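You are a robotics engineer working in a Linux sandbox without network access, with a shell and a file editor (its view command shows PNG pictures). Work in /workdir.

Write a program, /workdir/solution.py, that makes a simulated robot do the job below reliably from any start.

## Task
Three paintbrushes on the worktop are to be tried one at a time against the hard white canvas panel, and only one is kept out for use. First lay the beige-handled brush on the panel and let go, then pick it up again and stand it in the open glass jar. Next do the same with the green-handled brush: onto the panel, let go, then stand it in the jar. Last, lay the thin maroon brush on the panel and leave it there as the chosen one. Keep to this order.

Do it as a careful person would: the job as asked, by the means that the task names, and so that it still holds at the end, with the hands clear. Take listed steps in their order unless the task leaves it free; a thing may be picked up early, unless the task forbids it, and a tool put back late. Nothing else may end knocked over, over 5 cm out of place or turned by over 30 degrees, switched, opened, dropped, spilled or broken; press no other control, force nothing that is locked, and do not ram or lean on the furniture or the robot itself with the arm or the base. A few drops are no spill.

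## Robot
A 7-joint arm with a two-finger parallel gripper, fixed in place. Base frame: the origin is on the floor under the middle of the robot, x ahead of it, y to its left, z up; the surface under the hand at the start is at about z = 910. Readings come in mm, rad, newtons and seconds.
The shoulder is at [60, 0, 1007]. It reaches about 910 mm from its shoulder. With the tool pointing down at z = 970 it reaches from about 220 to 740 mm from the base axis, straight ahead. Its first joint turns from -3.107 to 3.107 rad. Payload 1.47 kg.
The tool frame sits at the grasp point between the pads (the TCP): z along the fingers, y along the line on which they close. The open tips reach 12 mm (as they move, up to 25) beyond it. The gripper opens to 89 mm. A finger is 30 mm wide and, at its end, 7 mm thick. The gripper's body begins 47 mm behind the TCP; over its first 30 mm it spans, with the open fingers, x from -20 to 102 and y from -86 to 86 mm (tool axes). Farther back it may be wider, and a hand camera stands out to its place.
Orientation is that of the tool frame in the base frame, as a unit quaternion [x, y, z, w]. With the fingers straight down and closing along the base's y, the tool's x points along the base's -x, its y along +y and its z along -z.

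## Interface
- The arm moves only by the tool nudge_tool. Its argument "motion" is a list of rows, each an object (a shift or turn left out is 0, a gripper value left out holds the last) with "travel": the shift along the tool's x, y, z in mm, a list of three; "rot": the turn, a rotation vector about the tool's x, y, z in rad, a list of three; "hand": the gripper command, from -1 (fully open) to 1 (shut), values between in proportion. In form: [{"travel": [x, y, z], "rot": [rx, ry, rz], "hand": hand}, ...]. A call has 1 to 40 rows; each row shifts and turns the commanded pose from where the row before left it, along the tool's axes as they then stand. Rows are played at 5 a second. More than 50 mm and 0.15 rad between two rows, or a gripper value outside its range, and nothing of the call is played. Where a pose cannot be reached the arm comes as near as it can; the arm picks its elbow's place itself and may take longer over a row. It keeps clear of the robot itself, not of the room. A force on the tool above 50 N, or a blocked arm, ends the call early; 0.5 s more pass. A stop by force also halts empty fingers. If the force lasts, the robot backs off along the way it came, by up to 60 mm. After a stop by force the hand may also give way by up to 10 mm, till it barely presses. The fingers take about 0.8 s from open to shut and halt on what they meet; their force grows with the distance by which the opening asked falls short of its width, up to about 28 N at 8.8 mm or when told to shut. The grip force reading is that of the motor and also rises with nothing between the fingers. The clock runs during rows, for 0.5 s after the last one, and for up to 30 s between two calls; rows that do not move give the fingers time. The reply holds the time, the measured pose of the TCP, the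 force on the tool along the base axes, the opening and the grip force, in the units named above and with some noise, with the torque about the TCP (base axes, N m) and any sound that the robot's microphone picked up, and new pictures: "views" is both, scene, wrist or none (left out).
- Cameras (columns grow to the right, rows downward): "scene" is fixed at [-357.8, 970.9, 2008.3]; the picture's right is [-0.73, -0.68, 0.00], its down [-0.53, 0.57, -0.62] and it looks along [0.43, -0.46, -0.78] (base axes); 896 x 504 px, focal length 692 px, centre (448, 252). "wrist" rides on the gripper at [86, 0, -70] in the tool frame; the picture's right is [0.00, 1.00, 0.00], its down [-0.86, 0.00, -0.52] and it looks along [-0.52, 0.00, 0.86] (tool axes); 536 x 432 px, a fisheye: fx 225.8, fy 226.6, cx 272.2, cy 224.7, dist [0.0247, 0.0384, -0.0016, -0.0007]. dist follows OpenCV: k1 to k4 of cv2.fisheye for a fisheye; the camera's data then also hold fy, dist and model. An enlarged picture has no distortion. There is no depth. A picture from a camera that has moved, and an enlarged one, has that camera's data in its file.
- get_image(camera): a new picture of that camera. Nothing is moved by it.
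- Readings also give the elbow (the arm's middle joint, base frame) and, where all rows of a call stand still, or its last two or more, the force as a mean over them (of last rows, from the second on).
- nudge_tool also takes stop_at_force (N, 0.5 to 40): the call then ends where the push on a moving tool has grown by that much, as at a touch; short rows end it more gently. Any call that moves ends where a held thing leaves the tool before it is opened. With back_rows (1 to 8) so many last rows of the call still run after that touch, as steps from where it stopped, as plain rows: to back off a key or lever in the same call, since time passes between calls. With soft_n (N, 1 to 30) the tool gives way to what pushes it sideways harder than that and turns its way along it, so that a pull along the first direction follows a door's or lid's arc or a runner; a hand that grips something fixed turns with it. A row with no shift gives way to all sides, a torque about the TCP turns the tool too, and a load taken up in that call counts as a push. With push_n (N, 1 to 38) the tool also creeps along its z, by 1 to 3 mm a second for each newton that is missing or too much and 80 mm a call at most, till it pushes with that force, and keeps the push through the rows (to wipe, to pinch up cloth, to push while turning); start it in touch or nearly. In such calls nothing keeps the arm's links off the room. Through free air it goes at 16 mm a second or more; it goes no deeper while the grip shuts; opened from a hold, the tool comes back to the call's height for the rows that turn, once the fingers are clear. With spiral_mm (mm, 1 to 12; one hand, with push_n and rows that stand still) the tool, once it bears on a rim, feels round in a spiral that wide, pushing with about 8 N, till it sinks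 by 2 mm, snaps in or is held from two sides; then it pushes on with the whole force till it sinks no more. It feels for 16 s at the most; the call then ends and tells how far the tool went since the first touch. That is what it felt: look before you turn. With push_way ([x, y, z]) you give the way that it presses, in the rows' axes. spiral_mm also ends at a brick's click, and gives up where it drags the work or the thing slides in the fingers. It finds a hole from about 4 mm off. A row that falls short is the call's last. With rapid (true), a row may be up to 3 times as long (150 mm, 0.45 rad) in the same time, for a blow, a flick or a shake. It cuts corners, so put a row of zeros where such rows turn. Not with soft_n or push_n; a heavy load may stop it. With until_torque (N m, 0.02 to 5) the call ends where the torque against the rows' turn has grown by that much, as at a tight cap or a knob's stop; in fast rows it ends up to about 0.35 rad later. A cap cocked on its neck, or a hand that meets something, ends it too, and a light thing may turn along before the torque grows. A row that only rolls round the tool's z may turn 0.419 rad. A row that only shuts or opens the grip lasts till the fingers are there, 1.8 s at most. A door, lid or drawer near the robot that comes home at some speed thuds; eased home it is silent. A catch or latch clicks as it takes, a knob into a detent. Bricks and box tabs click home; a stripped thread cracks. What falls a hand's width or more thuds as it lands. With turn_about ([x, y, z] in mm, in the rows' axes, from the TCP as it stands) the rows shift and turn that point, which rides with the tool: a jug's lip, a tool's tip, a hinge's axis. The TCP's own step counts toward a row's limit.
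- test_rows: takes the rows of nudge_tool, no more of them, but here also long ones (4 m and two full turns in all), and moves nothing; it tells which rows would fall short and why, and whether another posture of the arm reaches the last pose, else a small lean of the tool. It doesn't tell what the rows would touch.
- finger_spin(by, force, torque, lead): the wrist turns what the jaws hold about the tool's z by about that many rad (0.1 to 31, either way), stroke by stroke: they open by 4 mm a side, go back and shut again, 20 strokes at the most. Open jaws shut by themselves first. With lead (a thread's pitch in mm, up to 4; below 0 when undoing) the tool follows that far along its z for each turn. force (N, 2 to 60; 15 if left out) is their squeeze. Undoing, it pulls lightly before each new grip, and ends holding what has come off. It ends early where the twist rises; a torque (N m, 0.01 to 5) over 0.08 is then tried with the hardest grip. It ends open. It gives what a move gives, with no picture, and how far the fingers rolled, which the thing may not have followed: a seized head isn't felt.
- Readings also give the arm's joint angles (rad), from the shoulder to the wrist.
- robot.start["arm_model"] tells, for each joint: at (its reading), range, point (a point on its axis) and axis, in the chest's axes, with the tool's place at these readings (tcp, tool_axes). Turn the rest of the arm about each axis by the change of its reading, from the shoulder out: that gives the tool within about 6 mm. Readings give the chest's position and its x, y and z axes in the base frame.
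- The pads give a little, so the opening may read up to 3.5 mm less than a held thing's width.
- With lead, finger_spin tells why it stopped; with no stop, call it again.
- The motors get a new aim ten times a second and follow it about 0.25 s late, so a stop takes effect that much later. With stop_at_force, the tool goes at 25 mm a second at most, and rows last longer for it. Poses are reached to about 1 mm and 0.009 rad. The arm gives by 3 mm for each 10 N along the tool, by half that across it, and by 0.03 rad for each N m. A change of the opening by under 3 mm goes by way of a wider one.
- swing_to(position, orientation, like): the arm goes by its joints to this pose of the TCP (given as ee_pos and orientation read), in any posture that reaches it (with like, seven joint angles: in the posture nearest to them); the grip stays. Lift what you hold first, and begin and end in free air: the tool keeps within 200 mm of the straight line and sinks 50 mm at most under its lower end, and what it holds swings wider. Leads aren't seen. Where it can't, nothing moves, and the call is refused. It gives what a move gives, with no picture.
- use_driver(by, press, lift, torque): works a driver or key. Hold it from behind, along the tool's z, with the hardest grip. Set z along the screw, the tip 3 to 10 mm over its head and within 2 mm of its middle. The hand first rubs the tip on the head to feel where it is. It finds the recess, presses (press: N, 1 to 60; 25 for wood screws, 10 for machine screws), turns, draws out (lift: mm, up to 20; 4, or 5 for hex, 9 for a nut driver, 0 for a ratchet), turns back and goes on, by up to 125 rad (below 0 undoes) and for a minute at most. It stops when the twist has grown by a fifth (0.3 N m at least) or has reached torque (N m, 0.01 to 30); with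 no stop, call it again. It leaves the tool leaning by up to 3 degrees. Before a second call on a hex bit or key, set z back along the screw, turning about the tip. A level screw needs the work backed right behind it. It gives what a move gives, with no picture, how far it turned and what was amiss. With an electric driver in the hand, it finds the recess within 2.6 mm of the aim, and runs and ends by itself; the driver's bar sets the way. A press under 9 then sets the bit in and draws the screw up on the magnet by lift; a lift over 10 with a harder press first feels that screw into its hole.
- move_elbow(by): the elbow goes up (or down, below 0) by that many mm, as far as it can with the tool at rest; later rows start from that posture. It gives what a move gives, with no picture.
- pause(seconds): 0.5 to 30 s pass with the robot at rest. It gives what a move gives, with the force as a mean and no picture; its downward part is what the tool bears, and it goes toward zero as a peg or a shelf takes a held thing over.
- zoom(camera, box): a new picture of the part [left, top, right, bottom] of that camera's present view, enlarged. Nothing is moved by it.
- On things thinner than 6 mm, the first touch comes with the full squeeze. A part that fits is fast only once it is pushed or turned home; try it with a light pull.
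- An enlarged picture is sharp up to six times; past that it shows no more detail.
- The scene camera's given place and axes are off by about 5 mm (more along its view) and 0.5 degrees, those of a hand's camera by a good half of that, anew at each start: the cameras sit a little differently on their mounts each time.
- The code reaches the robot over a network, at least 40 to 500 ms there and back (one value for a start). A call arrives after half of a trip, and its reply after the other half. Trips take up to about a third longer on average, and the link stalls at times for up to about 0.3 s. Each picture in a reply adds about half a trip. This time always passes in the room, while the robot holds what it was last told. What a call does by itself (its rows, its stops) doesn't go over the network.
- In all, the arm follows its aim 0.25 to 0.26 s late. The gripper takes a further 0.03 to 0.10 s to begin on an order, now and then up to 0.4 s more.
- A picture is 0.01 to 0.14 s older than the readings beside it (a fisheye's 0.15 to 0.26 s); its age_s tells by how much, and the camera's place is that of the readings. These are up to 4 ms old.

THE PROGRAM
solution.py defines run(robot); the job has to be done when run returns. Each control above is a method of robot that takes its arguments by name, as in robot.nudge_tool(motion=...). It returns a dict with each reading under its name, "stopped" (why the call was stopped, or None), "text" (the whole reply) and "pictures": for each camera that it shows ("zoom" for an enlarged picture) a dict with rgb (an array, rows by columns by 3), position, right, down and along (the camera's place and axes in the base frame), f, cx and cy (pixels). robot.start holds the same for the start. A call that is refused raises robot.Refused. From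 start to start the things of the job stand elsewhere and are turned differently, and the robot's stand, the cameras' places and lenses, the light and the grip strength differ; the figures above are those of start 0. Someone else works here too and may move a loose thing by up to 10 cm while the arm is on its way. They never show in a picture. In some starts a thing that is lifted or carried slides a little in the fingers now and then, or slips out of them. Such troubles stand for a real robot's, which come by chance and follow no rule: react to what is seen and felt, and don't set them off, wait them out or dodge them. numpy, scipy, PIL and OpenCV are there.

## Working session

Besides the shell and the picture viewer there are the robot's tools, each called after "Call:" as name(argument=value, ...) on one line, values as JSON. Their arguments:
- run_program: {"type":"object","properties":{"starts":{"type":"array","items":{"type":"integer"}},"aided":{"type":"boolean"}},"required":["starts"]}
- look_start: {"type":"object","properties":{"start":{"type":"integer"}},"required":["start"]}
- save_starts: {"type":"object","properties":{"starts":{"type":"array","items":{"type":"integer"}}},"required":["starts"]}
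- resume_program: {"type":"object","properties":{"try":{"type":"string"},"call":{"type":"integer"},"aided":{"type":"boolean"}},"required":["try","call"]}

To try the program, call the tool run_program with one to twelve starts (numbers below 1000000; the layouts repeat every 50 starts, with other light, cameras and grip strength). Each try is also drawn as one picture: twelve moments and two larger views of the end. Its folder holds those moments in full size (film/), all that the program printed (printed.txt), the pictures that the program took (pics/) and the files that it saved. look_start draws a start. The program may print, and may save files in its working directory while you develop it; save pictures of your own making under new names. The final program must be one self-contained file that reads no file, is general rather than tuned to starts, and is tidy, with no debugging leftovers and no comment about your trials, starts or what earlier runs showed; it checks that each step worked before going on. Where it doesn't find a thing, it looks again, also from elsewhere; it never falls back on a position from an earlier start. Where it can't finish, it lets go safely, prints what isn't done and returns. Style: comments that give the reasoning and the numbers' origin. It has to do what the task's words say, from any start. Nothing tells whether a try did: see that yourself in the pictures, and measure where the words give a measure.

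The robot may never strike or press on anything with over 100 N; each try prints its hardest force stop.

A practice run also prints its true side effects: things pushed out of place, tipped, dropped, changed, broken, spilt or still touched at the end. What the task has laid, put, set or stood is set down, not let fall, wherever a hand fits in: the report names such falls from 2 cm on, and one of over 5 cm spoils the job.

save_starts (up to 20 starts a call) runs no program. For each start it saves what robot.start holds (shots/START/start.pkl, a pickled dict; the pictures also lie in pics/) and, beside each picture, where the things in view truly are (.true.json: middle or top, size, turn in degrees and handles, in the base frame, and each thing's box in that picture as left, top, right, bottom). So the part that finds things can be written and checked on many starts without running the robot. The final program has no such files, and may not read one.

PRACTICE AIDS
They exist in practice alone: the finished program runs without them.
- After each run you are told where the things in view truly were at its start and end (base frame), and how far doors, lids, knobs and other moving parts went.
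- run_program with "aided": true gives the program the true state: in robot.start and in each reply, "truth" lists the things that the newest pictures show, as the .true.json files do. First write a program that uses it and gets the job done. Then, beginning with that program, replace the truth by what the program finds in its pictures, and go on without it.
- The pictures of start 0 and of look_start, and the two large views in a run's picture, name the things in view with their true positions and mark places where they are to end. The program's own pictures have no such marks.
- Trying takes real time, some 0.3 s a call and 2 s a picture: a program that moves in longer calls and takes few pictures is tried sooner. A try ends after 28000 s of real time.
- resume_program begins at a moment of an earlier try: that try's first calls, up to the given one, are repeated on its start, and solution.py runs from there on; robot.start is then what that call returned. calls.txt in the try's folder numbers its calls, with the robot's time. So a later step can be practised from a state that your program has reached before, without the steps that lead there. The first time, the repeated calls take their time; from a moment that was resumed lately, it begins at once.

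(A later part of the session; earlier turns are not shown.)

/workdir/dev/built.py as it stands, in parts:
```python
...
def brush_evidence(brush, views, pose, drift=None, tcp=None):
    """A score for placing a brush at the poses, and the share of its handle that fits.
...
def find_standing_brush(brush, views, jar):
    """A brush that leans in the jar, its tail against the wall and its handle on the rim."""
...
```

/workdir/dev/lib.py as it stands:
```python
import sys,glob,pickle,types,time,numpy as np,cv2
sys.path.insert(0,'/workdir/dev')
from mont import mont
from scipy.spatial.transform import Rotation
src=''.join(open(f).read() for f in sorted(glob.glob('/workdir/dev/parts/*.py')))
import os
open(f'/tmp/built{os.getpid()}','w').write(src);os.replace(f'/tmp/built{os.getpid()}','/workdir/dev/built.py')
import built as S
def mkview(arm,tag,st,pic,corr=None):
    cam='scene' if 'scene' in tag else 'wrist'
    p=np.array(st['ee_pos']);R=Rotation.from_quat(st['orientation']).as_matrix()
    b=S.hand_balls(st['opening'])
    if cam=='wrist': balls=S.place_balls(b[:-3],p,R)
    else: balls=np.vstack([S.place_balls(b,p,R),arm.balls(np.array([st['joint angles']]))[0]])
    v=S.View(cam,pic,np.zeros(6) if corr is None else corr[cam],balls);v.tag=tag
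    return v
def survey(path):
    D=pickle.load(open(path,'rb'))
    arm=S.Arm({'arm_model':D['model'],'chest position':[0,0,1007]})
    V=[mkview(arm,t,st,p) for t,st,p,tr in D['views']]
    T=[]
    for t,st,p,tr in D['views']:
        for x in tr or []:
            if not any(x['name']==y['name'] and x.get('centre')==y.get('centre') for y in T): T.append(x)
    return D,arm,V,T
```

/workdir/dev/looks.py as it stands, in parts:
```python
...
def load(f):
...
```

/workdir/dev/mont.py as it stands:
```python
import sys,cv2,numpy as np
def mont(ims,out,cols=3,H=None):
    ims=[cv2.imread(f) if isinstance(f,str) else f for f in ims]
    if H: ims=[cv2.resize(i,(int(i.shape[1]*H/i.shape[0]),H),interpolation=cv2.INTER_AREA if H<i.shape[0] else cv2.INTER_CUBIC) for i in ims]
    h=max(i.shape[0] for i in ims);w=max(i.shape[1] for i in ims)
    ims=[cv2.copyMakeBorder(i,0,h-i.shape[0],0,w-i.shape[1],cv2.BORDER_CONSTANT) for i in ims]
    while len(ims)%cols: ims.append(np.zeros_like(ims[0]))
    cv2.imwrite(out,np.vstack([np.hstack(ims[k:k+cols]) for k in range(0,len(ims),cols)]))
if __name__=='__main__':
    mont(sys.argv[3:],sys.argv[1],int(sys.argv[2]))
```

View /workdir/dev/m.png

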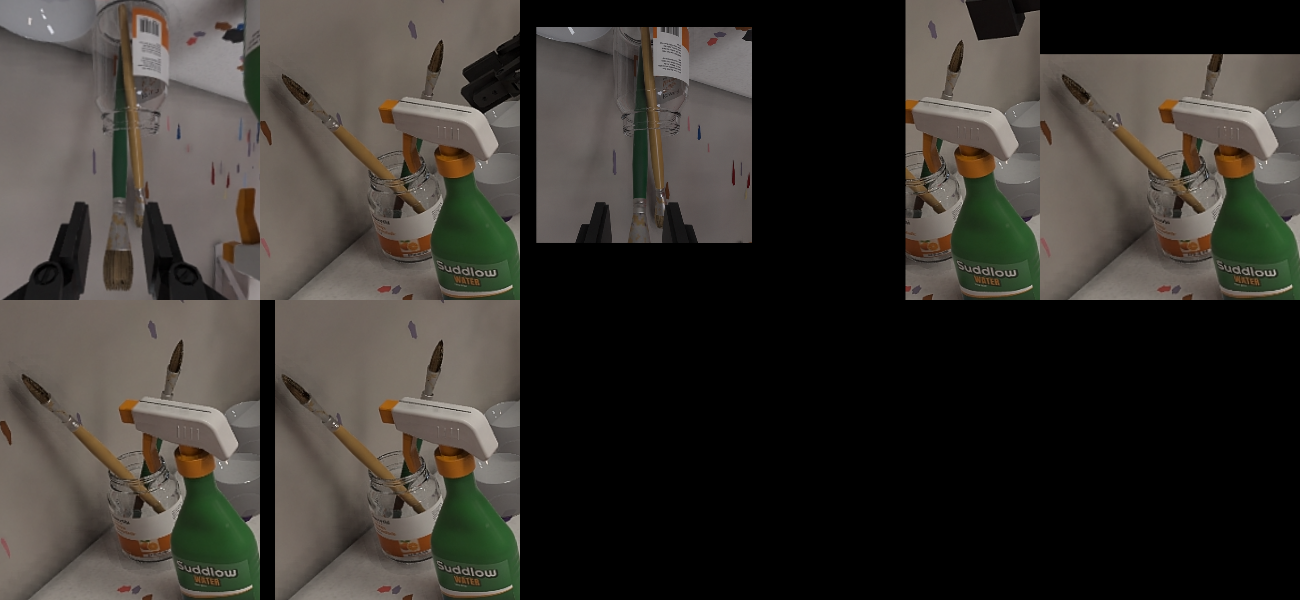

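```bash
cd /workdir/dev; cat > t82.py <<'E'
from lib import *
res=sum((pickle.load(open(f'/tmp/res{k}.pkl','rb')) for k in (0,1)),[])
I={(r['run'],r['key'],r['brush'],r['var']):r for r in res}
def pale(b): return b._replace(colour=S.PALE_GREEN) if b==S.GREEN_BRUSH else b
def shares(b,V,pose):
    return [2*float(S.brush_evidence(pale(b),W,pose)[1]) if W else 0 for W in (V,[v for v in V if v.camera=='wrist'],[v for v in V if v.camera=='scene'])]
D=pickle.load(open('/tmp/s283.pkl','rb'))
for key,(V,jar) in D.items():
    for v in V: v.shade=v.shade.astype(np.float32);v.free=v.free.astype(np.float32)
    pose,_=S.find_standing_brush(S.GREEN_BRUSH,V,jar);print(key,np.round(shares(S.GREEN_BRUSH,V,pose),2))
out=[]
for f in sorted(glob.glob('/tmp/stand/0*.pkl')):
    D=pickle.load(open(f,'rb'));run=f[11:-4]
    for key,(V,jar) in D.items():
        for v in V: v.shade=v.shade.astype(np.float32);v.free=v.free.astype(np.float32)
        for b in S.BRUSHES:
            r=I.get((run,key,b.name[:5],'pale' if b==S.GREEN_BRUSH else 'now'))
            if r: out.append((b.name[:5],len(V)>5,r['pos'],shares(b,V,r['pose']),run,key))
for b in('beige','green','maroo'):
    for sv in(False,True):
        for label,fn in(('all',lambda s:s[0]),('best',lambda s:max(s[1:]))):
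            P=np.sort([fn(o[3]) for o in out if o[:3]==(b,sv,True)]);N=np.sort([fn(o[3]) for o in out if o[:3]==(b,sv,False)])
            if len(P)+len(N): print(b,'survey' if sv else 'look',label,'pos',P[:5].round(2),'neg',N[-5:].round(2))
E
time python t82.py
```

```text
survey [0. 0. 0.]
6 [1.19 1.55 0.14]
7 [1.05 1.49 0.1 ]
s0 [0.24 0.39 0.09]
s1 [0.19 0.38 0.08]
s2 [0.31 0.48 0.1 ]
beige look all pos [0.52 0.75 0.77 0.81 0.81] neg []
beige look best pos [0.85 0.88 0.93 0.98 1.  ] neg []
beige survey all pos [0.89 0.98 1.07 1.23] neg [0.02 0.03 0.04 0.04 0.17]
beige survey best pos [0.96 0.98 1.11 1.26] neg [0.07 0.08 0.11 0.14 0.29]
green look all pos [0.41 0.41 0.48 0.54 0.58] neg [0.01 0.01 0.12 0.16 0.21]
green look best pos [0.45 0.71 0.75 0.77 0.82] neg [0.02 0.02 0.14 0.23 0.31]
green survey all pos [0.53 0.53 0.63 0.72] neg [0.01 0.01 0.04 0.06 0.07]
green survey best pos [0.63 0.7  0.72 0.8 ] neg [0.02 0.03 0.07 0.19 0.29]
maroo survey all pos [] neg [0.04 0.04 0.05 0.07 0.16]
maroo survey best pos [] neg [0.15 0.16 0.2  0.24 0.35]
real	0m51.324s
user	0m47.611s
sys	0m3.232s
```

```bash
cd /workdir; md5sum solution.py runs/039_start287/solution.py; grep -nE "open\(|pickle|truth|import |print\(|TODO|debug|trial|start [0-9]|earlier run" solution.py; python -m pyflakes solution.py 2>/dev/null; awk 'length>100' solution.py | wc -l; cat runs/039_start*/printed.txt | sort | uniq -c
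```

```text
c51a405dd0de7e01f4b5b3c9840022ca  solution.py
c51a405dd0de7e01f4b5b3c9840022ca  runs/039_start287/solution.py
10:import contextlib
11:import copy
12:import itertools
13:from collections import namedtuple
15:import cv2
16:import numpy as np
17:from scipy.optimize import least_squares
18:from scipy.spatial.transform import Rotation
1762:                    print("Done: two brushes stand in the jar, the maroon one lies on the panel.")
1768:                print("Setback:", reason)
1774:        print("Not done:", "; ".join(left) or "the result couldn't be confirmed")
0
     10 Done: two brushes stand in the jar, the maroon one lies on the panel.
      1 Setback: the green brush isn't seen in the jar
```

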